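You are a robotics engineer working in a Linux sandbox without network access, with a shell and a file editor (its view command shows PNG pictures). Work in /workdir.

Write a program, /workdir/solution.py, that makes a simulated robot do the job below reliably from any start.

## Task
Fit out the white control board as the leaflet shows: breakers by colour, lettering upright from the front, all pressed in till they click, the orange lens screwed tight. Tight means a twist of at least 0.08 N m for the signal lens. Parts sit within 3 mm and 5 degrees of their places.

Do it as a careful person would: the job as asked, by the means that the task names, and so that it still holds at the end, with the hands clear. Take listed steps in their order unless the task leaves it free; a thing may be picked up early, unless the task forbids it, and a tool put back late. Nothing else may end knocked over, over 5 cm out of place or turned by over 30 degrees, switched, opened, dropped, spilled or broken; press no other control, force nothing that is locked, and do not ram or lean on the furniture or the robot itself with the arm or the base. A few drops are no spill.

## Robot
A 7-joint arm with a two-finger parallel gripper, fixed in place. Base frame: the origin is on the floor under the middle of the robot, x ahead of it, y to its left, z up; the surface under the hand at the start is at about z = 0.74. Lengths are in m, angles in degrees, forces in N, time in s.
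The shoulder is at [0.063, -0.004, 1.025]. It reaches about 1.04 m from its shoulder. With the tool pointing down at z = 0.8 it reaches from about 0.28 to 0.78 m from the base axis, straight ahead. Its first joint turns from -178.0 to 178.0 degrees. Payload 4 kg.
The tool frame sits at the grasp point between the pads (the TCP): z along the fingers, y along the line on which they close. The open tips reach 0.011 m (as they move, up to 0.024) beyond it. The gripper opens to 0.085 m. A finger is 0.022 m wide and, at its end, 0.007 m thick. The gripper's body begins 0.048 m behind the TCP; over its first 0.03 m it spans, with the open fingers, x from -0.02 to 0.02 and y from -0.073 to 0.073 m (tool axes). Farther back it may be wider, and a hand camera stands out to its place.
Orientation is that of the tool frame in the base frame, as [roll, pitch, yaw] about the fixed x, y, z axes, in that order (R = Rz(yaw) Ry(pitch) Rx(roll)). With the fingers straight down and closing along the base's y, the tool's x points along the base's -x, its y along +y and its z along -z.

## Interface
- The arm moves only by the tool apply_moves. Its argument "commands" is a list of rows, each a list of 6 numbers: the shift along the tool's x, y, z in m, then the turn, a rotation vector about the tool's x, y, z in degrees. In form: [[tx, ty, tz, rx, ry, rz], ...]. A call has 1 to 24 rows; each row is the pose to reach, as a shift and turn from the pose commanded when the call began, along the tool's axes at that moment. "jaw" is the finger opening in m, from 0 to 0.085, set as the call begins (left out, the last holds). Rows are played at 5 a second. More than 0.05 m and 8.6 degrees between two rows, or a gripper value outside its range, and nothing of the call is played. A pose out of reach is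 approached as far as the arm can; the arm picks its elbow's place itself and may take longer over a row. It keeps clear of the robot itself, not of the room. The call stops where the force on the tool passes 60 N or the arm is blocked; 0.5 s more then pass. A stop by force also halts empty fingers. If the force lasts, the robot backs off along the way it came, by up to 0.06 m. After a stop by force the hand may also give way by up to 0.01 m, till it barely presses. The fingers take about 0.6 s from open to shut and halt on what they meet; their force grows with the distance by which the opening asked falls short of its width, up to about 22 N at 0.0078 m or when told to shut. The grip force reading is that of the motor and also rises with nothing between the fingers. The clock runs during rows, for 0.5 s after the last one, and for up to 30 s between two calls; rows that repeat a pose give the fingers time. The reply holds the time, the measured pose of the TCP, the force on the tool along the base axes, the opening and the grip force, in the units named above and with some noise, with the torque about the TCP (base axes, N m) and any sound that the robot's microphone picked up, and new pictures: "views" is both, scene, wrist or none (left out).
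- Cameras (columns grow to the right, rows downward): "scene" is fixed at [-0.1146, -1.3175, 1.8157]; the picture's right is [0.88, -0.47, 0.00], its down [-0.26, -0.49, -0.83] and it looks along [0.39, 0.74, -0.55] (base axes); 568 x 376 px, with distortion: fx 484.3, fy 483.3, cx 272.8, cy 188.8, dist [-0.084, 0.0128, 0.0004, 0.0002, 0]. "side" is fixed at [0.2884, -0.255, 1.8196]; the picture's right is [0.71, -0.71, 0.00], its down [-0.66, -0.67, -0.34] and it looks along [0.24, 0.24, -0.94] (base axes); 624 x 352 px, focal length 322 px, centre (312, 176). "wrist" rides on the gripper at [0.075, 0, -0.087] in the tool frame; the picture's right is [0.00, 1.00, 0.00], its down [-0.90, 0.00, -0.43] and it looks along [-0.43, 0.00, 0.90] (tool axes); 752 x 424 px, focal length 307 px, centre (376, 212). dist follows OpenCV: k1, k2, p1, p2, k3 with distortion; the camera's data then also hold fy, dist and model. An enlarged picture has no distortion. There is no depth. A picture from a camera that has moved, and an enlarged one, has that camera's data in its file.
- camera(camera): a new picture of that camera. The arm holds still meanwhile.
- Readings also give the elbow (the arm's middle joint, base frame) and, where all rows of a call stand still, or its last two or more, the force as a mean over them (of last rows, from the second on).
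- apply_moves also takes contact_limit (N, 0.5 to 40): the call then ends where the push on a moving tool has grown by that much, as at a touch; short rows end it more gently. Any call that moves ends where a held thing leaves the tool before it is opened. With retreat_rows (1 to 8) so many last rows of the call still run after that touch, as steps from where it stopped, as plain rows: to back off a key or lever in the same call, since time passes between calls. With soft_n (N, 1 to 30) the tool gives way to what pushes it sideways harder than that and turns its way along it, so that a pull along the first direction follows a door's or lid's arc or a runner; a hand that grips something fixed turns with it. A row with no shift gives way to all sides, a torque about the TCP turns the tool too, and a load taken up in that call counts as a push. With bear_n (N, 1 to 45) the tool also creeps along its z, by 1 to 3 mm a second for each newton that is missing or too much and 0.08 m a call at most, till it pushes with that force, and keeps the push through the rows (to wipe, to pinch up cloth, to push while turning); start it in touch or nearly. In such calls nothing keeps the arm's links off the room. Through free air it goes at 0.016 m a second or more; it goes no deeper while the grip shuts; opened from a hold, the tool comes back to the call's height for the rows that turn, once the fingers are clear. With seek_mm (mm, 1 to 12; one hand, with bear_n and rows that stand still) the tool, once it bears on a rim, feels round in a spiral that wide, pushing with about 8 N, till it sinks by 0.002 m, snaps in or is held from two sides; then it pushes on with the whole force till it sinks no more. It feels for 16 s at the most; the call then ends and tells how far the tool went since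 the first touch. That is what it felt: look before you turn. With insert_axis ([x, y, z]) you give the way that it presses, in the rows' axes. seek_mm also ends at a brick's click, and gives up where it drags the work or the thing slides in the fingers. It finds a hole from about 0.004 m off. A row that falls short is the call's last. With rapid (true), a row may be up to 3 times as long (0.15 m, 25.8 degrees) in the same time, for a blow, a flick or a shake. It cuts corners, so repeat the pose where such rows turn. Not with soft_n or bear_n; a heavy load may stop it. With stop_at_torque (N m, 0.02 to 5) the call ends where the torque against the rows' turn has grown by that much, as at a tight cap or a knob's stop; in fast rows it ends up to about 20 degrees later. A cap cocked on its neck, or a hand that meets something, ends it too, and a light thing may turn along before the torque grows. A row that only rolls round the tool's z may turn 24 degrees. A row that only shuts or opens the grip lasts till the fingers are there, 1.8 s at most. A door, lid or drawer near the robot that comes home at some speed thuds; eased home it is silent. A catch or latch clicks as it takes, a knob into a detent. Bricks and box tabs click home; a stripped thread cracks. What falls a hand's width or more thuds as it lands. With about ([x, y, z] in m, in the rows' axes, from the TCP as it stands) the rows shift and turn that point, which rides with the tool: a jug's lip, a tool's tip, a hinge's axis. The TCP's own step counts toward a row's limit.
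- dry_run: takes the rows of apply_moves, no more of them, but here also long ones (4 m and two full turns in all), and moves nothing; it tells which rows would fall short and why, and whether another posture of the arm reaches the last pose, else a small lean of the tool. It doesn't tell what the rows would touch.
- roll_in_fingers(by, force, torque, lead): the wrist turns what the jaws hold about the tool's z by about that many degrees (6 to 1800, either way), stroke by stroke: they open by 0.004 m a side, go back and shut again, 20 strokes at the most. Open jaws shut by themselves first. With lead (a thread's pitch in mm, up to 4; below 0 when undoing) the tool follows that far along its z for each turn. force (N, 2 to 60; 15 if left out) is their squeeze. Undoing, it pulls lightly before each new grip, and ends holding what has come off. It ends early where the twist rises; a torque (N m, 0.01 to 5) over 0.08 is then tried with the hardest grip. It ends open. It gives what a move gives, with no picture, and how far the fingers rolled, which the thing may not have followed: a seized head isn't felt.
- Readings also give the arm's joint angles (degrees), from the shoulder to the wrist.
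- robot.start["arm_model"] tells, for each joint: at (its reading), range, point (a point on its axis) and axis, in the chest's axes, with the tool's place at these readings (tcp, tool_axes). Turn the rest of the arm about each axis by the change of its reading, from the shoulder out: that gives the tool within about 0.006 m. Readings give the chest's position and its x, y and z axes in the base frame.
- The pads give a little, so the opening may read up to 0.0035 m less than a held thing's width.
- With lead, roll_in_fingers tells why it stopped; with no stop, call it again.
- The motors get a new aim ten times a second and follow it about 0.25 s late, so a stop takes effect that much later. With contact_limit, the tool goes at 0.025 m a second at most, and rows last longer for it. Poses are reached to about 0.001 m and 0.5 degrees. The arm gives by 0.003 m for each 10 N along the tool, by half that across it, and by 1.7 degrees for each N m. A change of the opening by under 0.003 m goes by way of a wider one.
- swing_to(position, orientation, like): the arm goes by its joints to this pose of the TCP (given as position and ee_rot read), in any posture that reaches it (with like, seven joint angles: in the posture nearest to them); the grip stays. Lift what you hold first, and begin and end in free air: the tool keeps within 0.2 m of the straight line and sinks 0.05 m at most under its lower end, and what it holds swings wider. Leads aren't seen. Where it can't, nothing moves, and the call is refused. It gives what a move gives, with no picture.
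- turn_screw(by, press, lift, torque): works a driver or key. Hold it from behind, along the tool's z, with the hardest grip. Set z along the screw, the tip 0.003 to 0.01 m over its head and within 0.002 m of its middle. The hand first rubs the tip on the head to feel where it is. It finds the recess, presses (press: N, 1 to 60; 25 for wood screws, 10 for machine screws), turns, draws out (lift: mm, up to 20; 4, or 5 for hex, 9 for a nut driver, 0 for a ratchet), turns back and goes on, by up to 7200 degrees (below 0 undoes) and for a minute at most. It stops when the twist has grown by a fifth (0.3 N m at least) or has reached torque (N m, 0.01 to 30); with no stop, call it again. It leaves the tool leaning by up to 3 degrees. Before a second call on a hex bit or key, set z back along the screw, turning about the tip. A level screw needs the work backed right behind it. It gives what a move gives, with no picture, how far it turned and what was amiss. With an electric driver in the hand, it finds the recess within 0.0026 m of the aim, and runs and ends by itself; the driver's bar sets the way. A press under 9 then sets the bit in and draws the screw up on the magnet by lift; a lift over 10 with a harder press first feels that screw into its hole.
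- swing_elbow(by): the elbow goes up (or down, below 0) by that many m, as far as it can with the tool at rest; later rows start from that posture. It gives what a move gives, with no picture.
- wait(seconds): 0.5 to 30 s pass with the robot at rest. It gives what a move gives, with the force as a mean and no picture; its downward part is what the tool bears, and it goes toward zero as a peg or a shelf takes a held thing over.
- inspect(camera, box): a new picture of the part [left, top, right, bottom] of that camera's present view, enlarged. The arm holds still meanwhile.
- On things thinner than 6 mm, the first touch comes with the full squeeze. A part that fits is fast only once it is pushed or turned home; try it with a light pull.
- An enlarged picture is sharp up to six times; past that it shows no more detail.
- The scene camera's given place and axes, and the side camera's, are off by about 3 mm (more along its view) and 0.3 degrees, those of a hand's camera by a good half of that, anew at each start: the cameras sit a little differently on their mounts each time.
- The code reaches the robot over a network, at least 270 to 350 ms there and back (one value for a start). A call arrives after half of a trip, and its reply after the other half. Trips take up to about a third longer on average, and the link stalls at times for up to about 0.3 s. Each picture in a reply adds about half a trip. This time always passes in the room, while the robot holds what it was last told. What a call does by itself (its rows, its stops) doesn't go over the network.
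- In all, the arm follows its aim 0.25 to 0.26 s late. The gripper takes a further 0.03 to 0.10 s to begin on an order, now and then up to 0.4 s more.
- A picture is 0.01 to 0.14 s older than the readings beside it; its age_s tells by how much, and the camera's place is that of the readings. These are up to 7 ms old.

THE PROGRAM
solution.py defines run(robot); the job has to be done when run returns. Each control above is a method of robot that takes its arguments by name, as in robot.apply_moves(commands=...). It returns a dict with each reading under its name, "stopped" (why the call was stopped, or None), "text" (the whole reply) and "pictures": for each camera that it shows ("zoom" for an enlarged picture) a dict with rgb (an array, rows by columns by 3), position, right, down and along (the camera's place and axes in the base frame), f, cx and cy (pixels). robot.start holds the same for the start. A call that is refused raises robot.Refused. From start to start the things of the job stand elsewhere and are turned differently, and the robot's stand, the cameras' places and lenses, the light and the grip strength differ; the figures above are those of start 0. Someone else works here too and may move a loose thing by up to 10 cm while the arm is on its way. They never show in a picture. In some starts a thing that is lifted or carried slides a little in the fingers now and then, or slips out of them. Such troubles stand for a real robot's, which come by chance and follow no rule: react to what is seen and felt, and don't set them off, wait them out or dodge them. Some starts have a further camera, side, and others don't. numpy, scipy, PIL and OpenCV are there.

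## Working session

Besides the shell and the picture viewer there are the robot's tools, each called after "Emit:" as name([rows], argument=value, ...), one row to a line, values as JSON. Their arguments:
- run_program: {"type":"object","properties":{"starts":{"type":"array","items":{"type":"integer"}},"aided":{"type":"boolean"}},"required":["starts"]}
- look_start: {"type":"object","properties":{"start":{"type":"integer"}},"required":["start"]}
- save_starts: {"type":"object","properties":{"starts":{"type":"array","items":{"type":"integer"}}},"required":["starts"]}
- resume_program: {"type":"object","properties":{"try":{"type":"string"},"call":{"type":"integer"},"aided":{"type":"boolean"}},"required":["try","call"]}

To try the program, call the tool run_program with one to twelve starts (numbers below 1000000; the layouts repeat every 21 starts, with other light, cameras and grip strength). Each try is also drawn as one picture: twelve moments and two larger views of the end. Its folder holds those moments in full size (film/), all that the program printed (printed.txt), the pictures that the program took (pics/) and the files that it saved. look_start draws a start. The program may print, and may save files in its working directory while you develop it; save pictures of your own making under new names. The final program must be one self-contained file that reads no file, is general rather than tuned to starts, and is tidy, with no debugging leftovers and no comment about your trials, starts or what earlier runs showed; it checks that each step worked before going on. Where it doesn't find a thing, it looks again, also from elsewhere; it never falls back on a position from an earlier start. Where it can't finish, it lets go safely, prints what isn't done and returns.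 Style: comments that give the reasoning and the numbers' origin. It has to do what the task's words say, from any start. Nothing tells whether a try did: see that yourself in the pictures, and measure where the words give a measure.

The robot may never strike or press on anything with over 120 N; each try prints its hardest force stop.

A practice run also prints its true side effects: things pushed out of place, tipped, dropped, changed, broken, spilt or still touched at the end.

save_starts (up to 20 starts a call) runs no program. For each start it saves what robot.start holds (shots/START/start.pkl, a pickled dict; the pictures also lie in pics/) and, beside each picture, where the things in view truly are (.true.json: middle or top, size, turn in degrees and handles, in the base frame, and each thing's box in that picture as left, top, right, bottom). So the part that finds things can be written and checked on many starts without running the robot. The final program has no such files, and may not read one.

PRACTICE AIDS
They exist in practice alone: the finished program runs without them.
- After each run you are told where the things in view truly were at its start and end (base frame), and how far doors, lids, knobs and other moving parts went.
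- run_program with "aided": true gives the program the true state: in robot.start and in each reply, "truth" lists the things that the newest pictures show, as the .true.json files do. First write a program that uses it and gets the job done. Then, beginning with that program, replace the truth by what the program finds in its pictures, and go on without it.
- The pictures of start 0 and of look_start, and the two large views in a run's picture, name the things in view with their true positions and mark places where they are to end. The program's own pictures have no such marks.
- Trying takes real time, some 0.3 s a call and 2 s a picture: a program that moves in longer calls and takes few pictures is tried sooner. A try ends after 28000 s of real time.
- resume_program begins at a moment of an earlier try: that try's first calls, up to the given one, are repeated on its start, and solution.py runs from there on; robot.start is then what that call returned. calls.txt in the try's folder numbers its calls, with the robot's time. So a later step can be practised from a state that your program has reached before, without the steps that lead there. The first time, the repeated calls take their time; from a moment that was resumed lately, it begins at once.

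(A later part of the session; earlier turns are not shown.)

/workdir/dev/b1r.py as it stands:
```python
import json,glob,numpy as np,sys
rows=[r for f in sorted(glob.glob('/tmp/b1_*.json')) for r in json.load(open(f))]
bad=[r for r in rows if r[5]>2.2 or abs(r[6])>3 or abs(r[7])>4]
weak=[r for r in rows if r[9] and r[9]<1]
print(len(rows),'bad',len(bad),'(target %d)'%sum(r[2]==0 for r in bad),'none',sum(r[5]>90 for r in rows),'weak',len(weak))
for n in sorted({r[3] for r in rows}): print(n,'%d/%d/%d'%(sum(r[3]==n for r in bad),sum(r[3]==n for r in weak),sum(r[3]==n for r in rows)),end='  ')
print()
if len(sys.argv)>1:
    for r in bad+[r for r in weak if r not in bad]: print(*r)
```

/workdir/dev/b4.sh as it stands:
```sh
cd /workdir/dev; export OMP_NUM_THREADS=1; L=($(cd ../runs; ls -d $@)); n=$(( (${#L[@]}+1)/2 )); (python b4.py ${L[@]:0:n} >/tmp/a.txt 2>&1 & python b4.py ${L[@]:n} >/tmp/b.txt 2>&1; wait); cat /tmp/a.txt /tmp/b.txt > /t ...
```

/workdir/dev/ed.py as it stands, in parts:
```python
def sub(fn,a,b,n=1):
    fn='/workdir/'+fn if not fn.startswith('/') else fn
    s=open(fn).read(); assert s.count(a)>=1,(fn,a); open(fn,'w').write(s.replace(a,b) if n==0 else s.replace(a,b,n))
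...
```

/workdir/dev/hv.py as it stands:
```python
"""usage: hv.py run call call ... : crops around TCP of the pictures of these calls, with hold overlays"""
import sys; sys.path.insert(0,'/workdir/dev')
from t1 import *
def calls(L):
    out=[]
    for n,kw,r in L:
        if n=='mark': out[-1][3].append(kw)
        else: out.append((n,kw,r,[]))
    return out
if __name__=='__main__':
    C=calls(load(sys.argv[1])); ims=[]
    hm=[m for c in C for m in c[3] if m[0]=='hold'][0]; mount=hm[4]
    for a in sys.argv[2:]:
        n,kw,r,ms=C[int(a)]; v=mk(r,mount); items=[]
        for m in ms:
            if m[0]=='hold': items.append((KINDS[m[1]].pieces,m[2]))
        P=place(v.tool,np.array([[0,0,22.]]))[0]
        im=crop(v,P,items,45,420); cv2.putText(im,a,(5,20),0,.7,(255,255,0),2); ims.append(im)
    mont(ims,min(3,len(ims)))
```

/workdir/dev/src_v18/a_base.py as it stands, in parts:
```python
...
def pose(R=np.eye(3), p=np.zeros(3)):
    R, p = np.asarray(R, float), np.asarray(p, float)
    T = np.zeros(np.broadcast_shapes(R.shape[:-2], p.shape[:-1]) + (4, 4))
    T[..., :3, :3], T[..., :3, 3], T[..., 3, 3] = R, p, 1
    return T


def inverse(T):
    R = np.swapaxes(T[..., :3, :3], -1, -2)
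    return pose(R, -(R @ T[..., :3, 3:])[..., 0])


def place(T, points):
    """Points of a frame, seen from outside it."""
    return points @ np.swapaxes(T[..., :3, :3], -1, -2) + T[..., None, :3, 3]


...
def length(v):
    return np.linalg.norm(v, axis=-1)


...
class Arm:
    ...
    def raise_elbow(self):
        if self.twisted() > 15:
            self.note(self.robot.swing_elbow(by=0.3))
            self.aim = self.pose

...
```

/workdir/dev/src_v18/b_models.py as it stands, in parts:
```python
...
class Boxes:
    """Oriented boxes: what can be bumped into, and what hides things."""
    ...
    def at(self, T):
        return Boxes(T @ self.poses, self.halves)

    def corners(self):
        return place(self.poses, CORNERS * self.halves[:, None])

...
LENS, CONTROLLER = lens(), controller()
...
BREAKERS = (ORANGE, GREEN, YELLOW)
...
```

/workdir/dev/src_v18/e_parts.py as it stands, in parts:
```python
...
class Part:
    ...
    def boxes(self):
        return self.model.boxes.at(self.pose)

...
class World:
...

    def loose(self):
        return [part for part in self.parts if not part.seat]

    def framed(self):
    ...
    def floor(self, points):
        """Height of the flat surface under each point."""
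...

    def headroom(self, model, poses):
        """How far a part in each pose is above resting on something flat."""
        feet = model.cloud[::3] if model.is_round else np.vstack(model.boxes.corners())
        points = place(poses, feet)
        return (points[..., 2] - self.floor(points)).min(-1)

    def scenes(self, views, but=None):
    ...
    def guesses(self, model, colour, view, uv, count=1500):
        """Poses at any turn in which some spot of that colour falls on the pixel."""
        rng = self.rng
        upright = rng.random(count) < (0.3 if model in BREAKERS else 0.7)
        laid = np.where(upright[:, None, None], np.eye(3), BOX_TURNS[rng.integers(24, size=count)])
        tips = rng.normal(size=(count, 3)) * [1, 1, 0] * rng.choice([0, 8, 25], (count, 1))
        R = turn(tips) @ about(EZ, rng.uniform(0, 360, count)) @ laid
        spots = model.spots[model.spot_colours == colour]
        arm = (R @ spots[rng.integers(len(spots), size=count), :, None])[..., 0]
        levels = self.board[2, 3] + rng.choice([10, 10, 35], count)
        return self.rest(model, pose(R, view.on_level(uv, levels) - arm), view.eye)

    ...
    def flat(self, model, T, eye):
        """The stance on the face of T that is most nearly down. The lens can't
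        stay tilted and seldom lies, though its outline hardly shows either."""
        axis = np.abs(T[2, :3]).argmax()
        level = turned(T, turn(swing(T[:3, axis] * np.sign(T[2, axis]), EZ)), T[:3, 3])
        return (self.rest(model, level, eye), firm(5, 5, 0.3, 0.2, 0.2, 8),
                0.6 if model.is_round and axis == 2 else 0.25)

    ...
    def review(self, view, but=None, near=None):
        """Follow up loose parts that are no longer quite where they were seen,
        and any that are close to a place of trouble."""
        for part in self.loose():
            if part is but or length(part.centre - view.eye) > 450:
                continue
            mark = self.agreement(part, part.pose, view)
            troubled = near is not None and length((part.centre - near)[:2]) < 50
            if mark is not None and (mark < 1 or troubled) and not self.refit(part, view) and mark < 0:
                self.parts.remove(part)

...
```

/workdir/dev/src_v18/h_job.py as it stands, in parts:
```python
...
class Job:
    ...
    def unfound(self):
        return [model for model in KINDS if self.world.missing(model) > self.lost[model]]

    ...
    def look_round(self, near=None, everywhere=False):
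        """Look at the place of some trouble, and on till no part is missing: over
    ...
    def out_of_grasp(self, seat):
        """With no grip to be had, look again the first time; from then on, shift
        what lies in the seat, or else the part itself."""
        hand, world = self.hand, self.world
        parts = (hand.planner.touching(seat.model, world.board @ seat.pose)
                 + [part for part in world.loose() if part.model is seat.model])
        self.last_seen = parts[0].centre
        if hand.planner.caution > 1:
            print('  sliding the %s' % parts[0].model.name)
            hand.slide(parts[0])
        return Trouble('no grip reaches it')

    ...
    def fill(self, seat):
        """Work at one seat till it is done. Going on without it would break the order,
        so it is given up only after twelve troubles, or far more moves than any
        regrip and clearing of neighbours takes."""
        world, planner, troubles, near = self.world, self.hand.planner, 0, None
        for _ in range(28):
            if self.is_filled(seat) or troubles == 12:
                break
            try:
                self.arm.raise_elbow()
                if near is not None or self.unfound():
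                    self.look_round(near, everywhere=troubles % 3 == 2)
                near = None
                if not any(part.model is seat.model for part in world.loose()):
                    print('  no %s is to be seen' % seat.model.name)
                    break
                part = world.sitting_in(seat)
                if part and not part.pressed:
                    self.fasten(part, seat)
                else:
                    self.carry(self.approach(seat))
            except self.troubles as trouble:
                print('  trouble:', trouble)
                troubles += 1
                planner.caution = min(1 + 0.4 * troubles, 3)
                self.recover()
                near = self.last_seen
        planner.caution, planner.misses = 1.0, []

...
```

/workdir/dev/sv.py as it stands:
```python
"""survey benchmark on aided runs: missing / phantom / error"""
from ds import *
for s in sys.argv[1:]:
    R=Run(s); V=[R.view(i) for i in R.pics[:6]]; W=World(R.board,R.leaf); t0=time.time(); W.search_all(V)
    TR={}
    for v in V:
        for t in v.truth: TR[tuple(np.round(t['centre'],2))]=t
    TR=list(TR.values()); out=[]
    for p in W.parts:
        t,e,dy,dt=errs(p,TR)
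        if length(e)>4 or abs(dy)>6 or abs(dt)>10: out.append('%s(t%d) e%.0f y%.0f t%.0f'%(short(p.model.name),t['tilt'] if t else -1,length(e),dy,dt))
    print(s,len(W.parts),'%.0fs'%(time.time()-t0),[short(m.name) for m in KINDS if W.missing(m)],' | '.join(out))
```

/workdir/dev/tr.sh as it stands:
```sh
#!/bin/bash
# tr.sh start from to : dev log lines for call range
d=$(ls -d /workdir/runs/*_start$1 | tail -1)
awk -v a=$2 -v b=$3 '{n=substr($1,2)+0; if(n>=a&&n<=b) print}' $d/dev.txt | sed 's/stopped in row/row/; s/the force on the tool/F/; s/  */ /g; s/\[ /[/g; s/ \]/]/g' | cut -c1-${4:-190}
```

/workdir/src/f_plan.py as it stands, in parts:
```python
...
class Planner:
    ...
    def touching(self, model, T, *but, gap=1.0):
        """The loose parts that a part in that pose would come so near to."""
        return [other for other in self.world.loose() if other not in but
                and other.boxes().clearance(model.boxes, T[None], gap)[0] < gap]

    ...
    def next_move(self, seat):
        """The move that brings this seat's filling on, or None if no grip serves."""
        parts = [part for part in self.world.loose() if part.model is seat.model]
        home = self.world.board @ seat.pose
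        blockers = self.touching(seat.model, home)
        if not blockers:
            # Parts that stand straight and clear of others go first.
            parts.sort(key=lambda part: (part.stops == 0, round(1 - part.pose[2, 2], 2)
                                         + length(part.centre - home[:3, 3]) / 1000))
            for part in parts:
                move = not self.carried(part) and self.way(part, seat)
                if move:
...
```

```bash
cd /workdir && cat dev/ds.py dev/pv.py dev/rec.py dev/x_tumble.py; cat src/b_models.py
```

```text
"""data set access for full aided runs"""
import sys; sys.path.insert(0,'/workdir/dev')
from hv import *
class Run:
    def __init__(s,name):
        s.C=calls(load(name,False))
        m=[m for c in s.C for m in c[3] if m[0] in('hold','pick')][0]
        s.mount,s.board,s.tint=m[4:7]
        s.pics=[i for i,c in enumerate(s.C) if i and c[2].get('pictures')]
        s.leaf=Boxes()
        V=[s.view(i) for i in s.pics[:6]]
        s.tint=V[0].settle(s.board,Boxes(),None)
        s.leaf=find_leaflet(V,s.board)
    def view(s,i):
        r=dict(s.C[i][2]); p=dict(r['pictures']['wrist']); p['rgb']=cv2.imdecode(np.frombuffer(p['rgb'],np.uint8),1); r['pictures']={'wrist':p}
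        v=mk(r,s.mount); v.settle(s.board,s.leaf,s.tint); v.call=i; v.truth=r.get('truth',[]); return v
"""usage: pv.py start:call ... : whole pictures of these calls (or of the last picture before)"""
import sys; sys.path.insert(0,'/workdir/dev')
from hv import *
ims=[]; cache={}
for a in sys.argv[1:]:
    s,c=a.split(':'); c=int(c)
    if s not in cache: cache={s:calls(load(s,False))}
    C=cache[s]
    while not C[c][2].get('pictures'): c-=1
    im=cv2.imdecode(np.frombuffer(C[c][2]['pictures']['wrist']['rgb'],np.uint8),1)[:,76:676].copy()
    cv2.putText(im,'%s:%d'%(s,c),(5,20),0,.7,(255,255,0),2); ims.append(im)
mont(ims,2 if len(ims)<5 else 3,size=(600,424) if len(ims)<7 else (500,353))


# ---- dev only
import pickle as _pk, time as _time
np.set_printoptions(precision=1, suppress=True, linewidth=200)
class _Rec:
    def __init__(s, robot):
        s._r = robot; s.Refused = robot.Refused; s._n = 0; s._f = open('log.pkl', 'wb'); s.truth = None; s.t = 0
        s.start = s._keep('start', {}, robot.start)
    def _keep(s, name, kw, r):
        q = dict(r); s.t = r.get('time', s.t)
        if r.get('pictures'):
            q['pictures'] = {k: dict(v, rgb=cv2.imencode('.png', v['rgb'])[1].tobytes()) for k, v in r['pictures'].items() if k in ('wrist', 'zoom')}
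        _pk.dump((name, kw, q), s._f); s._f.flush(); s._n += 1
        if r.get('truth'): s.truth = r['truth']
        return {k: v for k, v in r.items() if k != 'truth'}
    def mark(s, *a):
        _pk.dump(('mark', a, {}), s._f); s._f.flush()
    def __getattr__(s, name):
        f = getattr(s._r, name)
        return lambda **kw: s._keep(name, kw, f(**kw))
_R = [None]; _log = open('dev.txt', 'w'); _print = print
def _say(*a):
    _print('[%d %.0f]' % (_R[0]._n - 1, _R[0].t), *a, file=_log, flush=True)
def print(*a):
    _say(*a)
    if str(a[0]).startswith(('  trouble', 'Stopped', 'Not done', 'All', '  no', '  sl')) and 'DEV' not in str(a): _print(' '.join(map(str, a))[:90])
def _wrap(cls, name, after):
    f = getattr(cls, name)
    def g(self, *a, **k):
        r = f(self, *a, **k); after(self, r, *a, **k); return r
    setattr(cls, name, g)
def _rel(A, B, T):
    return np.r_[T[:3, :3].T @ (B[:3, 3] - A[:3, 3]), T[:3, :3].T @ turn_vector(B[:3, :3] @ A[:3, :3].T)]
def _true(h):
    tr = _R[0].truth
    if not tr: return ''
    m = h.part.model; P = h.held(); mid = place(P, np.array([[0, 0, (m.top + m.foot) / 2]]))[0]
    t = min(tr, key=lambda t: length(mid - 1e3 * np.array(t['centre'])))
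    return 'TRUE %s tilt %d/%.0f' % (h.arm.pose[:3, :3].T @ (1e3 * np.array(t['centre']) - mid), t['tilt'], angle_between(P[:3, 2], EZ))
_held_pose = held_pose; _H = [None]
def held_pose(model, expected, view, world, doubt):
    T = _held_pose(model, expected, view, world, doubt); h = _H[0]
    _say('    hold doubt', doubt, _rel(expected, T, h.arm.pose), 'open %.1f' % h.arm.opening, _true(h))
    _R[0].mark('hold', KINDS.index(model), T, expected, h.mount, world.board, h.tint)
    return T
_wrap(Hand, '__init__', lambda h, r, *a: _H.__setitem__(0, h))
_wrap(Arm, 'unwind', lambda a, r: print('  the arm unwound', np.round(a.reply['joint angles'])))
_wrap(Hand, 'wind', lambda h, r, seat, *a, **k: _say('    wound %.0f h %.1f twist %.2f' % (h.wound, h.height(seat), h.twist()), h.arm.force, r, h.arm.sounds))
_wrap(Hand, 'is_tight', lambda h, r, seat: print('  the lens: wound %.0f h %.1f twist %.2f' % (h.wound, h.height(seat), h.twist()), r, h.arm.sounds))
_wrap(Hand, 'press', lambda h, r, part: print('  it was pressed', part.model.name, r))
_wrap(Hand, 'feel_in', lambda h, r: print('  it was felt in', h.part.model.name, h.arm.sounds))
_agree = World.agreement
def _agree2(w, part, T, view):
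    r = _agree(w, part, T, view)
    if r is not None and r < 1.2: _say('      agree', part.model.name, '%.2f' % r, 'seated' * bool(part.seat))
    return r
World.agreement = _agree2
def _low(h, r, seat=None, home=None, *a):
    if h.part:
        S = h.world.board @ seat.pose if isinstance(seat, Seat) else getattr(h, "_S", np.eye(4))
        h._S = S
        _say('    at', (h.held()[:3, 3] - S[:3, 3]), 'tilt %.1f' % angle_between(h.held()[:3, 2], S[:3, 2]), 'F', h.arm.force, 'M', h.arm.reply['moment'], h.arm.sounds, (h.arm.stopped or '')[:40], 'lean %.0f' % angle_between(h.arm.pose[:3, 2], -EZ))
for _n in ('lower', 'bear_down', 'feel_in'): _wrap(Hand, _n, _low)
_refit = World.refit
def _refit2(w, part, view):
    before = part.pose; r = _refit(w, part, view)
    _say('    refit', part.model.name, r, _rel(before, part.pose, np.eye(4)), len(part.views), np.round(w.last, 2).tolist(), 'at', part.centre - w.board[:3, 3], 'tilt %.0f' % angle_between(part.pose[:3, 2], EZ))
    return r
World.refit = _refit2
_search = World.search
def _search2(w, model, views, colour=None):
    n = len(w.parts); _search(w, model, views, colour)
    for p in w.parts[n:]: _say('    found', model.name, p.centre - w.board[:3, 3], 'tilt %.0f' % angle_between(p.pose[:3, 2], EZ), len(p.views))
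World.search = _search2
_wrap(Hand, 'pick', lambda h, r, m: _say('    picked cost %.1f w %.0f/%.0f lean %.0f open %.1f' % (m.own_cost, m.width, m.opening, angle_between(m.tool[:3, 2], -EZ), h.arm.opening), 'miss', _rel(m.tool, h.arm.pose, m.tool), 'F', h.arm.force, 'j', np.round(h.arm.reply['joint angles'])))
_run = run
def run(robot):
    t = _time.time(); c = _time.process_time()
    r = _R[0] = _Rec(robot)
    try: _run(r)
    finally: _print('calls', r._n, 'sim %.0f real %.0f cpu %.0f' % (r.t, _time.time() - t, _time.process_time() - c))
_look_round = Job.look_round
def _look_round2(j, near=None, everywhere=False):
    w = j.world
    _R[0].mark('world', [(KINDS.index(p.model), p.pose, SEATS.index(p.seat) if p.seat else -1) for p in w.parts], near, everywhere)
    _look_round(j, near, everywhere)
Job.look_round = _look_round2
_rng = [None]; _travel = Hand.travel; _fresh = [False]; _dropped = set(); _seat = [None]
_wrap(Hand, 'pick', lambda h, r, m: _fresh.__setitem__(0, True))
_fill = Job.fill
def _fill2(j, seat):
    _seat[0] = seat
    if SEATS.index(seat) in _WANT: _fill(j, seat); _print('  the seat', SEATS.index(seat), 'OK' if j.is_filled(seat) else 'FAILED') if not j.is_filled(seat) else None
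Job.fill = _fill2
def _work(j):
    j.find_board()
    for seat in SEATS: j.fill(seat)
    j.inspect()
    for seat in SEATS:
        if SEATS.index(seat) not in _WANT:
            p = Part(seat.model, np.eye(4), []); p.seat = seat; j.world.parts.append(p)
Job.work = _work
def _travel2(h, goal, jaw=None, picture=False):
    g = _rng[0] = _rng[0] or np.random.default_rng(int(abs(h.world.board[0, 3] * 1e6)))
    fresh, _fresh[0] = _fresh[0], False
    if h.part and fresh and _seat[0] not in _dropped and SEATS.index(_seat[0]) in _DROP:
        _dropped.add(_seat[0])
        path = h.route(within_reach(goal), 0)
        if len(path) > 4:
            k = int(g.integers(2, len(path) - 1))
            h.arm.play(path[:k], hold=1)
            for _ in range(50):
                T = within_reach(turned(shifted(h.arm.aim, 15 * EZ), about(about(EZ, g.uniform(0, 360)) @ EX, g.uniform(10, 55)), h.arm.aim[:3, 3]))
                load = hand_boxes(h.width + 8) + h.part.model.boxes.at(inverse(h.grip))
                way = line(h.arm.aim, T)
                if reachable(way).all() and h.world.obstacles().clearance(load, way).min() > 5:
                    h.arm.play(way, hold=1); break
            h.arm.set_jaw(h.width + 8); h.arm.play([h.arm.aim], hold=2)
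            h.arm.set_jaw(h.width - 12)
            raise Trouble('DEV drop %s at %s' % (h.part.model.name, (h.held()[:3, 3] - h.world.board[:3, 3]).round()))
    return _travel(h, goal, jaw, picture)
Hand.travel = _travel2
_WANT = _DROP = range(8)


# ------------------------------------------------------------------ models

# How each surface looks once the picture is balanced so that the grey table
# reads (1, 1, 1): its red, green and blue when lit from above, the spread of
# its hue, and the least and most brightness that shade and gloss give it.
PALETTE = {
    'table': ((1.00, 1.00, 1.00), 0.016, 0.58, 1.25),
    'wood': ((1.36, 1.13, 0.80), 0.022, 0.55, 1.25),
    'white': ((1.70, 1.67, 1.61), 0.020, 0.62, 1.25),
    'label': ((1.65, 1.57, 1.41), 0.022, 0.62, 1.25),
    'black': ((0.45, 0.44, 0.44), 0.030, 0.30, 1.50),
    'grey': ((1.03, 1.04, 1.10), 0.018, 0.40, 1.35),
    'metal': ((1.00, 1.00, 1.02), 0.045, 0.30, 2.40),
    'fins': ((1.00, 1.00, 1.00), 0.028, 0.80, 2.00),
    'red': ((1.32, 0.42, 0.46), 0.060, 0.50, 1.50),
    'shaded white': ((0.76, 0.72, 0.67), 0.030, 0.60, 2.60),
    'shaded fins': ((0.60, 0.58, 0.56), 0.030, 0.70, 3.00),
    'shaded red': ((0.56, 0.17, 0.17), 0.060, 0.60, 3.50),
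    'orange': ((1.81, 0.91, 0.39), 0.030, 0.22, 1.40),
    'amber': ((1.80, 1.00, 0.20), 0.035, 0.22, 1.45),
    'yellow': ((1.80, 1.51, 0.35), 0.030, 0.22, 1.40),
    'green': ((0.54, 1.26, 0.66), 0.035, 0.18, 1.45),
    'blue': ((0.47, 0.64, 1.45), 0.040, 0.25, 1.50),
    'purple': ((0.80, 0.68, 1.22), 0.028, 0.25, 1.50),
}
COLOUR = {name: index for index, name in enumerate(PALETTE)}
# Ports, fins and dots face up as a rule; on a part that has fallen over they are in shade.
IN_SHADE = np.array([COLOUR.get('shaded ' + name, index) for name, index in COLOUR.items()])
CORNERS = np.array(list(itertools.product((-1.0, 1.0), repeat=3)))
# Lines of sight from all round, some 10 degrees apart.
SIGHT_LINES = unit(np.array([d for d in itertools.product(range(-4, 5), repeat=3) if np.abs(d).max() == 4]))


class Piece:
    """A convex piece of one colour, given by points on its hull.
    A trim piece (port, fin, dot) sits on its part's top face."""

    def __init__(self, colour, cloud, trim=False):
        self.colour, self.cloud, self.trim = COLOUR[colour], np.array(cloud, float), trim
        low, high = self.cloud.min(0), self.cloud.max(0)
        self.centre, self.half = (low + high) / 2, (high - low) / 2
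        # Trim counts for more: it alone tells a part's front from its back.
        self.sharp, self.weight = True, 4 if trim else 1


def block(colour, centre, size, radius=0.0, trim=False):
    """A box with its edges rounded."""
    inner = CORNERS * (np.array(size) / 2 - radius)
    if radius:
        octant = unit(np.array(list(itertools.product((0.0, 1.0), repeat=3))[1:]))
        inner = (inner[:, None] + radius * CORNERS[:, None] * octant).reshape(-1, 3)
    return Piece(colour, inner + centre, trim)


def round_piece(colour, x, y, profile, sides=24, trim=False):
    """An upright solid of revolution from (radius, height) pairs."""
    angles = np.arange(sides) * 2 * np.pi / sides
    return Piece(colour, [(x + r * np.cos(a), y + r * np.sin(a), z)
                          for r, z in profile for a in angles], trim)


class Boxes:
    """Oriented boxes: what can be bumped into, and what hides things."""

    def __init__(self, poses=(), halves=()):
        self.poses = np.reshape(poses, (-1, 4, 4))
        self.halves = np.reshape(halves, (-1, 3))

    @staticmethod
    def round(pieces):
        return Boxes([pose(p=p.centre) for p in pieces], [p.half for p in pieces])

    def __add__(self, other):
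        return Boxes(np.r_[self.poses, other.poses], np.r_[self.halves, other.halves])

    def at(self, T):
        return Boxes(T @ self.poses, self.halves)

    def corners(self):
        return place(self.poses, CORNERS * self.halves[:, None])

    def near(self, point, radius):
        local = place(inverse(self.poses), point[None])[:, 0]
        keep = length(np.maximum(np.abs(local) - self.halves, 0)) < radius
        return Boxes(self.poses[keep], self.halves[keep])

    def hide(self, eye, points, shrink):
        """Which points lie behind one of the boxes, each a little shrunk."""
        into = inverse(self.poses)
        start = place(into, eye[None])
        ray = place(into, points) - start
        ray[ray == 0] = 1e-9
        half = np.maximum(self.halves - shrink, 0)[:, None]
        a, b = (-half - start) / ray, (half - start) / ray
        enter, leave = np.minimum(a, b).max(-1), np.maximum(a, b).min(-1)
        return ((enter < leave) & (enter < 1) & (leave > 0)).any(0)

    def clearance(self, movers, poses, cap=12.0):
        """For each pose of the moving boxes, the least gap to these, up to cap.
        The gap between two boxes is taken along their best separating axis."""
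        moved = poses[:, None] @ movers.poses
        extent = (np.abs(moved[..., :3, :3]) @ movers.halves[..., None])[..., 0]
        own_extent = (np.abs(self.poses[:, :3, :3]) @ self.halves[..., None])[..., 0]
        apart = np.abs(moved[:, :, None, :3, 3] - self.poses[:, :3, 3]) - extent[:, :, None] - own_extent
        which, mover, own = np.nonzero(apart.max(-1) < cap)
        relative = inverse(self.poses)[own] @ moved[which, mover]
        theirs = np.swapaxes(relative[:, :3, :3], 1, 2)
        ours = np.broadcast_to(np.eye(3), theirs.shape)
        across = np.cross(ours[:, :, None], theirs[:, None]).reshape(-1, 9, 3)
        axes = np.concatenate([ours, theirs, np.where(length(across)[..., None] > 0.05, unit(across), EZ)], 1)
        gaps = (np.abs(axes @ relative[:, :3, 3:]) - np.abs(axes) @ self.halves[own][..., None]
                - np.abs(axes @ relative[:, :3, :3]) @ movers.halves[mover][..., None])
        least = np.full(len(poses), cap)
        np.minimum.at(least, which, gaps[..., 0].max(1))
        return least


class Model:
    """A kind of part. Its origin is the middle of the body; z is up and x runs
    along the lettering. Sizes were measured in close pictures."""

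    def __init__(self, name, pieces, key, twins):
        self.name, self.pieces, self.key = name, pieces, COLOUR[key]
        self.half = pieces[0].half
        self.boxes = Boxes.round([p for p in pieces if not p.trim])
        self.cloud = np.vstack([p.cloud for p in pieces])
        self.foot, self.top = self.cloud[:, 2].min(), self.cloud[:, 2].max()
        # Turns about z that leave the part looking the same.
        self.twins = pose(about(EZ, np.arange(twins) * 360 / twins))
        self.is_round = twins > 2
        self.spread_spots()
        # A breaker's blade and body hide one another; the other parts are convex.
        self.in_sight = np.ones((len(SIGHT_LINES), len(self.spots)), np.float32)
        if len(self.boxes.poses) > 1:
            self.in_sight -= [self.boxes.hide(200 * eye, self.spots, 0.3) for eye in SIGHT_LINES]

    def spread_spots(self):
        """Spots all over the surface, each with its normal, colour and weight."""
        spots = []
        for piece in self.pieces:
            if self.is_round:
                spots += self.round_spots(piece)
                continue
            pitch = 3.5 if piece.weight > 1 else max(4.0, length(self.half) / 6.5)
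            for axis, sign in [(2, 1)] if piece.trim else itertools.product(range(3), (-1, 1)):
                counts = np.maximum(np.round(2 * piece.half / pitch), 1).astype(int)
                counts[axis] = 1
                cells = 2 * piece.half / counts
                weight = np.prod(np.delete(cells, axis)) * piece.weight
                normal = sign * np.eye(3)[axis]
                for cell in np.ndindex(*counts):
                    spot = piece.centre - piece.half + cells * np.add(cell, 0.5)
                    spot += normal * piece.half
                    probe = spot + 0.2 * normal
                    if not any(np.all(np.abs(probe - other.centre) < other.half)
                               for other in self.pieces):
                        spots.append((*spot, *normal, piece.colour, weight))
        spots = np.array(spots, np.float32)
        self.spots, self.normals = spots[:, :3], spots[:, 3:6]
        self.spot_colours, self.weights = spots[:, 6].astype(int), spots[:, 7]

    @staticmethod
    def round_spots(piece):
        """The corner points of a round piece serve as its spots."""
        area = 4 * np.pi * piece.half[0] * piece.half[2] / len(piece.cloud[::2])
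        return [(*(0.95 * p), *unit(p), piece.colour, area) for p in piece.cloud[::2]]


def module(name, colour, size, ports, key):
    """A box with a row of ports along the front of its top face."""
    pitch = (size[0] - 12) / len(ports)
    trim = [block(port, ((i - (len(ports) - 1) / 2) * pitch, 9 - size[1] / 2, size[2] / 2 + 0.5),
                  (pitch - 3, 9, 1), trim=True) for i, port in enumerate(ports)]
    return Model(name, [block(colour, (0, 0, 0), size, 2.7)] + trim, key, 1)


def controller():
    fins = block('fins', (0, 0, 12), (32, 28, 4), trim=True)
    # Seven fins side by side: a patch to know it by, but no outline to fit.
    fins.sharp, fins.weight = False, 1
    dots = [round_piece('red' if x * y > 0 else 'fins', x, y, [(3.5, 10), (3.5, 11.5)], 12, True)
            for x in (-27, 27) for y in (-8, 8)]
    return Model('speed controller', [block('black', (0, 0, 0), (70, 34, 20), 2.5), fins] + dots,
                 'red', 2)


def breaker(colour):
    blade, tongue = block('metal', (0, 0, -17), (22, 4, 8)), block(colour, (0, 0, -16), (8, 5, 6))
    # Small as they are, these two alone tell the top from the foot.
    blade.weight = tongue.weight = 2
    return Model(colour + ' breaker', [block(colour, (0, 0, 0), (30, 10, 26), 1.8), blade, tongue], colour, 2)


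def lens():
    profile = [(8, -18.5), (16, -18.5), (16, -12), (16, -6.5), (15.6, -1), (15.2, 4), (15, 9),
               (13.2, 13), (9.2, 16.5), (2, 18.5)]
    return Model('signal lens', [round_piece('amber', 0, 0, profile, 25)], 'amber', 12)


COMPUTER = module('computer', 'grey', (84, 56, 24), ('black', 'yellow', 'black', 'green'), 'green')
REGULATOR = module('regulator', 'blue', (44, 32, 20), ('white', 'red'), 'blue')
RADIO = module('radio', 'purple', (70, 44, 20), ('white', 'white', 'black'), 'purple')
LENS, CONTROLLER = lens(), controller()
ORANGE, GREEN, YELLOW = (breaker(colour) for colour in ('orange', 'green', 'yellow'))
BREAKERS = (ORANGE, GREEN, YELLOW)

# The board's frame has its origin on the white plate under the middle of the
# power block, x away from the side marked FRONT and y to the left.
PLATE_Z, WOOD_TOP, TABLE_TOP = 759.0, -8.0, -19.0
FRAME_HEIGHT, SLOT_TOP, SOCKET = 6.0, 22.0, (126.0, -143.0)


class Seat:
    """Where a part is to go: its pose there and the height of the rim that its
    foot has to pass, both in the board's frame. The kinds are frame, slot and
    socket, and holder and bench for setting things aside."""

    def __init__(self, kind, model, x, y, foot, rim, R=np.eye(3)):
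        self.kind, self.model, self.foot, self.rim = kind, model, foot, rim
        self.pose = pose(R, (x, y, foot - (model.cloud @ R[2]).min()))

    def __str__(self):
        return '%s for the %s at (%.0f, %.0f)' % (self.model.name, self.kind, *self.pose[:2, 3])


def leaflet_steps():
    """The leaflet's steps in their order, with its plan of breaker colours.
    Lettering runs along -y, which is upright from the front."""
    def framed(model, x, y):
        return Seat('frame', model, x, y, 0.5, FRAME_HEIGHT, about(EZ, -90))

    def slotted(model, *spots):
        return [Seat('slot', model, x, y, 14.5, SLOT_TOP) for x, y in spots]

    return ([framed(COMPUTER, 126, 122), framed(REGULATOR, 126, 32), framed(RADIO, 126, -52),
             Seat('socket', LENS, *SOCKET, 13, 26)]
            + [framed(CONTROLLER, x, y) for x in (32, -34) for y in (122, -122)]
            + slotted(ORANGE, (30, 39), (30, -39), (-30, 39), (-30, -39))
            + slotted(GREEN, (30, 13), (-30, -13))
            + slotted(YELLOW, (30, -13), (-30, 13)))


def holder_seats(model):
    return [Seat('holder', model, x, y, WOOD_TOP + 2, WOOD_TOP + 10) for x, y in HOLDERS]


SEATS = leaflet_steps()
# The breakers come in holders on the wood, four on either side of the plate.
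HOLDERS = [(-68, side * y) for side in (1, -1) for y in (235, 275, 315, 355)]
BREAKER_SPOTS = np.array([seat.pose for seat in holder_seats(ORANGE) + SEATS if seat.model in BREAKERS])


def frame_walls(seat):
    """A frame's four walls: 3 mm thick, 0.3 mm off the part, chamfered inside."""
    half = seat.model.half[1::-1] + 0.3
    section = [(0, 0), (3, 0), (3, FRAME_HEIGHT), (1.2, FRAME_HEIGHT), (0, FRAME_HEIGHT - 1.8)]
    walls = []
    for axis, sign in itertools.product((0, 1), (-1, 1)):
        cloud = np.array([(sign * (half[axis] + out), end * (half[1 - axis] + 3), z)
                          for out, z in section for end in (-1, 1)])
        walls.append(Piece('black', cloud[:, [axis, 1 - axis, 2]] + [*seat.pose[:2, 3], 0]))
    return walls


WOOD = block('wood', (40, 0, -13.5), (300, 800, 11))
PLATE = block('white', (46, 0, -4), (228, 360, 8))
# Black on white, these give the sharpest edges that the board has.
LANDMARKS = ([wall for seat in SEATS if seat.kind == 'frame' for wall in frame_walls(seat)]
             + [block('black', (0, 0, 6), (112, 112, 12), 2.0)])
FITTINGS = ([block('black', (*seat.pose[:2, 3], 17), (32.4, 14.6, 10))
             for seat in SEATS if seat.model in BREAKERS]
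            + [block('black', (x, y, -3), (32.4, 14.6, 10)) for x, y in HOLDERS]
            + [round_piece('black', *SOCKET, [(18, 0), (18, 11)]),
               round_piece('black', *SOCKET, [(10, 11), (10, 19)]),
               round_piece('white', *SOCKET, [(5, 19), (5, 26)])])
# The cream label on the wood would otherwise pass for a glossy yellow breaker.
FIXTURES = [WOOD, PLATE, block('label', (-99.5, 0, WOOD_TOP), (18, 111, 0.2))] + LANDMARKS + FITTINGS


def finger_tip(opening):
    """How far the tips reach past the TCP. They swing on 57.5 mm links, which
    gives the stated 11 mm when open and 24 mm when shut."""
    return 11 + np.sqrt(57.5 ** 2 - (opening / 2 - 5.7) ** 2) - 44


def span(x, y, z):
    """Centre and half size of the box between three pairs of bounds."""
    bounds = np.array([x, y, z], float)
    return bounds.mean(1), np.abs(bounds[:, 1] - bounds[:, 0]) / 2


def finger_boxes(opening):
    """Tip, pad and knuckle of either finger, in the tool's frame."""
    tip, inner = finger_tip(opening), opening / 2
    spans = [span((-wide, wide), (side * inner, side * (inner + thick)), z)
             for side in (-1, 1) for wide, thick, z in (
                 (11, 7, (tip - 6.5, tip)), (11, 13, (tip - 38, tip - 6.5)),
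                 (17, 22, (tip - 46, tip - 38)), (20, 33, (tip - 62, tip - 46)))]
    return Boxes([pose(p=c) for c, _ in spans], [h for _, h in spans])


def hand_boxes(opening):
    """The fingers, the gripper's body, the wrist and the camera."""
    spans = [span((-20, 20), (-73, 73), (-78, -48)), span((-46, 46), (-46, 46), (-300, -70)),
             span((-56, -30), (-18, 18), (-125, -83)), span((40, 100), (-47, 47), (-180, -78))]
    return finger_boxes(opening) + Boxes([pose(p=c) for c, _ in spans], [h for _, h in spans])
```

```bash
cd /workdir/dev && python pv.py 107:252 107:253 107:257 107:262 107:263 107:267 2>&1 | tail -2
```

```text
(no output)
```

View /workdir/m.png

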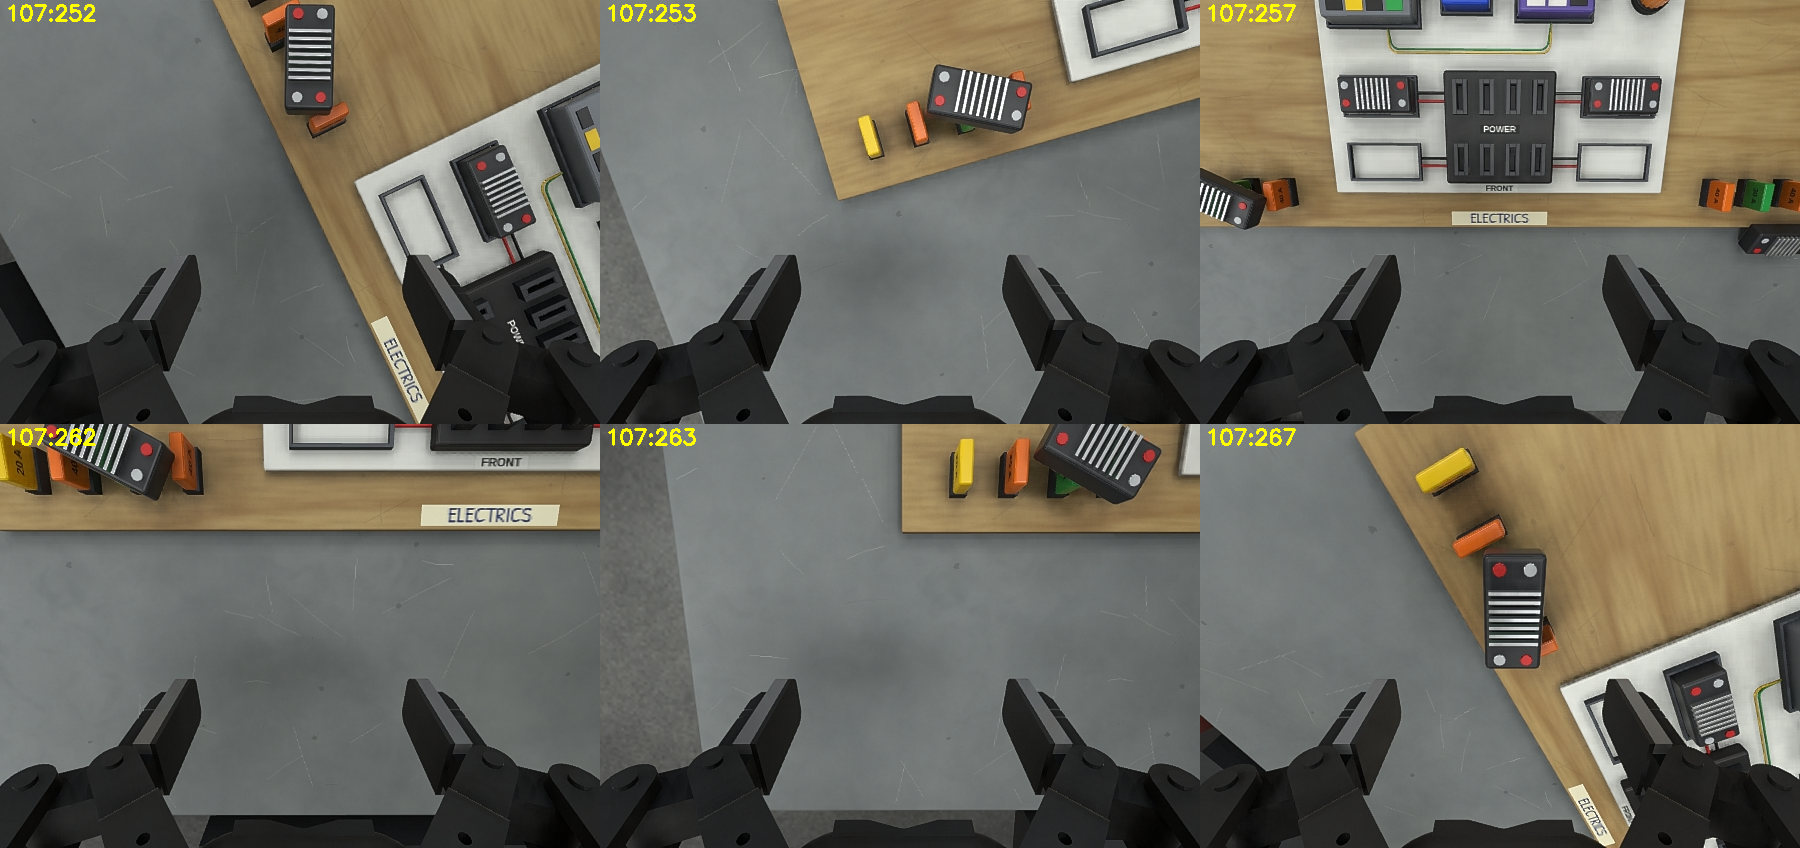

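```bash
cd /workdir/dev && cat ed.py | head -20; cat b1.sh; cat sv.sh; (bash b4.sh '027_*'; cp /tmp/b4.txt /tmp/b4_027_before.txt)
```

```text
def sub(fn,a,b,n=1):
    fn='/workdir/'+fn if not fn.startswith('/') else fn
    s=open(fn).read(); assert s.count(a)>=1,(fn,a); open(fn,'w').write(s.replace(a,b) if n==0 else s.replace(a,b,n))
A,B,C,D,E,F,G,H=['src/'+n for n in ('a_base.py','b_models.py','c_sight.py','d_board.py','e_parts.py','f_plan.py','g_hand.py','h_job.py')]
cd /workdir/dev; export OMP_NUM_THREADS=1; rm -f /tmp/b1_*.json; (python b1.py 42 43 44 46 47 48 50 & python b1.py 51 52 53 54 56 66 67; wait); python b1r.py $1
cd /workdir/dev; export OMP_NUM_THREADS=1; (python3 sv.py 42 43 44 46 47 48 50 51 52 53 54 > /tmp/a.txt & python3 sv.py 56 57 58 59 60 61 62 66 67 75 76 >/tmp/b.txt; wait); cat /tmp/a.txt /tmp/b.txt | grep -v '\[\] $'
45
07 120 len  tilt94 e4.9 y0 t-94 v1 BAD k2 0s 4.6/4/0.52
07 126 len NONE k4 1s 
07 251 con  tilt0 e115.1 y-0 t180 v1 BAD k3 5s 1.5/115/0.84
07 269 con G NONE k4 11s 0.7/25/0.42 0.7/115/0.62 0.6/80/0.62 0.4/88/0.43
07 312 con O G NONE tilt0 e0.2 y0 t0 v2  tilt0 e3.3 y-2 t62 v1 BAD k4 2s 2.7/0/0.91 1.3/3/0.88
12 146 len NONE k4 1s 
12 168 len NONE k4 2s 
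12 190 len NONE k4 1s 
12 282 con  tilt124 e3.4 y0 t-66 v3 BAD k3 4s 0.9/84/0.47 2.5/3/0.52
```

```bash
cd /workdir && bash dev/tr.sh 112 135 215 170 | grep -v "agree\|    at " | head -50; echo; bash dev/tr.sh 107 112 150 170 | grep -v "agree\|    at " | head -30
```

```text
[135 334] refit orange breaker True [-1.7 -0.5 0.6 4.6 -7. -2.] 3 [4.55, 0.84, 0.95, -0.07] at [-59.2 -286.6 6.2] tilt 65
[135 334] refit signal lens True [-1.2 -0.8 0. -0. 0. 175.9] 1 [5.74, 0.89, 1.0, 0.6] at [-171.4 -300.6 -0.5] tilt 0
[135 334] signal lens for the socket at (126, -143)
[139 341] picked cost 2.1 w 32/46 lean 0 open 29.4 miss [0.4 -0.3 -1.2 0. 0.1 -0.2] F [-0.4 0.4 2.2] j [-35. 48. 22. 90. -23. 46. 3.]
[144 349] trouble: DEV drop signal lens at [-136. -281. 78.]
[152 375] found signal lens [-214.4 -255.6 -3.] tilt 90 1
[153 383] refit orange breaker True [0.1 0.1 -0.6 -4. 6.9 1.9] 3 [2.36, 0.71, 0.99, 0.0] at [-59.1 -286.5 5.6] tilt 72
[153 383] refit signal lens True [-0. 0.1 -0. 0. 0. 0.4] 2 [3.88, 0.59, 1.0, 0.25] at [-214.5 -255.5 -3.1] tilt 90
[153 383] signal lens for the bench at (-170, -300), on the way
[157 391] picked cost 13.7 w 32/38 lean 41 open 31.6 miss [1. 0.2 0.6 0.4 -0.1 -0.1] F [0.1 0.1 0.1] j [-19. 54. 7. 93. 38. 59. 88.]
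[162 404] at [-0.9 -1.2 0.1] tilt 0.3 F [-0.3 0.6 0.9] M [-0.02, -0.04, -0.01] [] row 5: F lean 60
[166 413] refit signal lens False [0. 0. 0. 0. 0. 0.] 0 [4.44, 0.25, 1.0, 0.6] at [-170.2 -299.9 -0.5] tilt 0
[166 413] trouble: the signal lens is not where it was
[170 423] found signal lens [-177.3 -298.8 -2.9] tilt 90 2
[177 450] refit signal lens True [-1.4 -0.1 2.4 53.5 -72.7 11.8] 1 [4.42, 0.43, 1.0, 0.6] at [-178.7 -299. -0.5] tilt 0
[177 450] signal lens for the bench at (-170, -300), on the way
[181 458] picked cost 6.4 w 32/46 lean 45 open 31.3 miss [-0.1 0.8 0.5 0.1 0. -0.2] F [-0.1 -0.1 -0.] j [-13. 77. 49. 55. -12. 87. -120.]
[186 473] at [-0.7 0.7 -0.] tilt 0.1 F [-0.2 -0.5 0.1] M [0.0, -0.03, 0.02] [] row 5: F lean 45
[189 482] refit signal lens False [0. 0. 0. 0. 0. 0.] 0 [4.26, 0.15, 1.0, 0.6] at [-170.2 -299.9 -0.5] tilt 0
[189 482] trouble: the signal lens is not where it was
[195 503] found signal lens [-171.5 -302.1 -0.5] tilt 0 1
[196 509] refit signal lens True [1.8 2.4 -2.5 16.4 -99.5 79.3] 1 [3.95, 0.92, 1.0, 0.25] at [-169.7 -299.7 -3.1] tilt 90
[197 516] refit signal lens True [-0.3 0.3 -0.2 0. -0. -0.5] 2 [4.74, 0.97, 1.0, 0.25] at [-170. -299.5 -3.2] tilt 90
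[197 516] signal lens for the bench at (-170, -300), on the way
[201 524] picked cost 7.3 w 32/46 lean 38 open 30.9 miss [-0.5 0.8 0.2 -0. 0. -0.4] F [-0.2 -0.1 0.1] j [-58. 64. 18. 67. -44. 83. -31.]
[206 537] at [0.8 -0.7 1.8] tilt 0.1 F [-0.8 0.2 0.4] M [0.0, 0.01, 0.0] [] row 5: F lean 53
[210 546] refit signal lens True [0.1 -1.7 0.1 -0. -0. -1.] 1 [5.68, 0.85, 1.0, 0.6] at [-170.1 -301.6 -0.5] tilt 0
[210 546] signal lens for the socket at (126, -143)
[214 555] picked cost 4.6 w 32/46 lean 0 open 29.1 miss [-0.3 0.6 -1.4 0.1 -0.1 0.] F [-0.1 0.1 0.2] j [-38. 47. 18. 90. -19. 46. 2.]

[113 288] picked cost 2.3 w 32/46 lean 0 open 29.9 miss [0.3 -0.2 -1.9 0.1 0.3 0.1] F [-0.2 0.1 1.8] j [-31. 70. 12. 34. -11. 77. -0.]
[118 299] trouble: DEV drop signal lens at [114. -180. 79.]
[122 309] found signal lens [89. -271.6 10.5] tilt 0 1
[123 313] refit signal lens True [-1.4 -2.6 -2.3 -85.6 -52.5 -77.9] 2 [3.78, 0.86, 1.0, 0.25] at [87.6 -274.1 8.2] tilt 90
[124 318] refit signal lens True [-1. -3.7 2.3 36.2 -92.9 -75.6] 1 [4.43, 0.53, 1.0, 0.6] at [86.5 -277.8 10.5] tilt 0
[125 323] refit signal lens False [0. 0. 0. 0. 0. 0.] 1 [3.96, 0.25, 1.0, 0.6] at [86.5 -277.8 10.5] tilt 0
[125 323] trouble: the signal lens is not where it was
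[131 344] found signal lens [88.3 -271.4 10.5] tilt 0 1
[132 349] refit signal lens True [-0.6 -2.8 -2.6 -58.6 -100.2 -113.3] 2 [3.98, 0.28, 1.0, 0.6] at [87.7 -274.2 7.9] tilt 90
[135 362] refit signal lens True [-0.1 0. 0.2 -0. 0. -0.1] 3 [4.66, 0.85, 1.0, 0.25] at [87.6 -274.2 8.1] tilt 90
[135 362] signal lens for the bench at (10, -240), on the way
[139 370] picked cost 6.4 w 32/46 lean 30 open 30.7 miss [-0.3 -0.6 -0.2 0.2 0.1 0.3] F [0.3 -0.4 0.] j [-13. 68. 2. 46. 30. 71. 74.]
[144 384] at [-0.1 -0.4 2.6] tilt 0.1 F [0.9 -0.2 0.5] M [-0.05, 0.04, -0.03] [] row 4: F lean 60
[148 395] refit signal lens True [0.4 1.3 0. -0. -0. -43.5] 1 [5.65, 0.82, 1.0, 0.6] at [10.4 -238.7 10.5] tilt 0
[148 395] signal lens for the socket at (126, -143)
```

```bash
cd /workdir/dev && python3 - <<'EOF'
from ed import *
sub(E,'''    def headroom(self, model, poses):
        """How far a part in each pose is above resting on something flat."""
        feet = model.cloud[::3] if model.is_round else np.vstack(model.boxes.corners())
        points = place(poses, feet)
        return (points[..., 2] - self.floor(points)).min(-1)
''','''    def perches(self, model):
        """What a box may have come down on besides: the rows of breakers in their
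        holders, and loose boxes of other kinds that lie level."""
        if model in BREAKERS or model.is_round:
            return Boxes()
        return sum((part.boxes() for part in self.loose() if part.pose[2, 2] > 0.99
                    and part.model not in (model, LENS) + BREAKERS), HOLDER_ROWS.at(self.board))

    def headroom(self, model, poses):
        """How far a part in each pose is above resting on something flat."""
        feet = model.cloud[::3] if model.is_round else np.vstack(model.boxes.corners())
        points = place(poses, feet)
        room = (points[..., 2] - self.floor(points)).min(-1)
        perches = self.perches(model)
        for T, half in zip(perches.poses, perches.halves):
            above = points[..., 2].min(-1) - T[2, 3] - half[2]
            over = np.all(np.abs((inverse(T) @ poses)[..., :2, 3]) < half[:2], -1)
            room = np.where(over & (above > -8), np.minimum(room, above), room)
        return room
''')
sub(E,'''        levels = self.board[2, 3] + rng.choice([10, 10, 35], count)
''','''        # On the bench, on a box, or on the breakers.
        levels = self.board[2, 3] + rng.choice([10, 10, 10, 35, 50], count)
''')
sub(B,'''BREAKER_SPOTS = ''','''HOLDER_ROWS = Boxes([pose(p=(-68, side * 295, 10)) for side in (1, -1)], [(18, 68, 18)] * 2)
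BREAKER_SPOTS = ''')
sub(H,'''                self.arm.raise_elbow()
                if near is not None or self.unfound():
                    self.look_round(near, everywhere=troubles % 3 == 2)
                near = None
                if not any(part.model is seat.model for part in world.loose()):
''','''                self.arm.raise_elbow()
                # What an earlier search has missed may have lain under something.
                if not world.loose(seat.model):
                    self.lost[seat.model] = 0
                if near is not None or self.unfound():
                    self.look_round(near, everywhere=troubles % 3 == 2)
                near = None
                if not world.loose(seat.model):
''')
sub(E,'''    def loose(self):
        return [part for part in self.parts if not part.seat]
''','''    def loose(self, model=None):
        return [part for part in self.parts if not part.seat and model in (None, part.model)]
''')
sub(H,'''        parts = (hand.planner.touching(seat.model, world.board @ seat.pose)
                 + [part for part in world.loose() if part.model is seat.model])
''','''        parts = hand.planner.touching(seat.model, world.board @ seat.pose) + world.loose(seat.model)
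''')
sub(F,'''        parts = [part for part in self.world.loose() if part.model is seat.model]
''','''        parts = self.world.loose(seat.model)
''')
sub(E,'''        for part in self.loose():
            homes = self.board @ seat.pose @ seat.model.twins
            off = part.centre - homes[0, :3, 3]
            if (part.model is seat.model and length(off[:2]) < 4 and off[2] < 12
''','''        for part in self.loose(seat.model):
            homes = self.board @ seat.pose @ seat.model.twins
            off = part.centre - homes[0, :3, 3]
            if (length(off[:2]) < 4 and off[2] < 12
''')
EOF
cat hv.py | head -20; bash b4.sh '027_*'
```

```text
"""usage: hv.py run call call ... : crops around TCP of the pictures of these calls, with hold overlays"""
import sys; sys.path.insert(0,'/workdir/dev')
from t1 import *
def calls(L):
    out=[]
    for n,kw,r in L:
        if n=='mark': out[-1][3].append(kw)
        else: out.append((n,kw,r,[]))
    return out
if __name__=='__main__':
    C=calls(load(sys.argv[1])); ims=[]
    hm=[m for c in C for m in c[3] if m[0]=='hold'][0]; mount=hm[4]
    for a in sys.argv[2:]:
        n,kw,r,ms=C[int(a)]; v=mk(r,mount); items=[]
        for m in ms:
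            if m[0]=='hold': items.append((KINDS[m[1]].pieces,m[2]))
        P=place(v.tool,np.array([[0,0,22.]]))[0]
        im=crop(v,P,items,45,420); cv2.putText(im,a,(5,20),0,.7,(255,255,0),2); ims.append(im)
    mont(ims,min(3,len(ims)))
45
07 120 len  tilt94 e4.9 y0 t-94 v1 BAD k2 0s 4.5/4/0.44
07 126 len NONE k4 1s 
07 269 con G NONE tilt0 e1.2 y1 t2 v2  k4 2s 2.7/1/0.75
07 312 con O G NONE tilt0 e0.2 y0 t0 v2  tilt0 e7.6 y0 t180 v1 BAD k4 2s 2.7/0/0.91 1.9/7/0.88
12 146 len NONE k4 1s 
12 168 len NONE k4 2s 
12 190 len NONE k4 1s 
12 282 con  tilt124 e3.4 y0 t-66 v3 BAD k3 4s 2.5/3/0.52
```

```bash
cd /workdir/dev && grep "^07 25" /tmp/b4.txt; time bash b1.sh 2>&1 | tail -8 | cut -c1-200
```

```text
07 251 con  tilt0 e0.3 y0 t0 v2  k2 1s 3.3/0/0.78
481 bad 29 (target 22) none 3 weak 0
G 5/0/102  O 11/0/99  Y 0/0/115  com 4/0/18  con 8/0/92  len 0/0/21  rad 1/0/17  reg 0/0/17  
real	0m51.563s
user	1m32.955s
sys	0m0.880s
```

```bash
cd /workdir/dev && time bash sv.sh 2>&1 | tail -8 | cut -c1-200; bash b4.sh '020_*'
```

```text
48 16 18s [] O(t14) e5 y3 t-10 | G(t53) e4 y0 t-13
66 16 17s [] com(t7) e6 y-0 t5 | O(t13) e6 y1 t-0
50
73 141 len  tilt94 e2.5 y0 t-94 v1 BAD k4 4s 4.1/2/0.48
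77 258 con  tilt0 e21.3 y-0 t180 v1 BAD k2 1s 1.5/21/0.72
real	3m46.057s
user	7m21.792s
sys	0m0.664s
```

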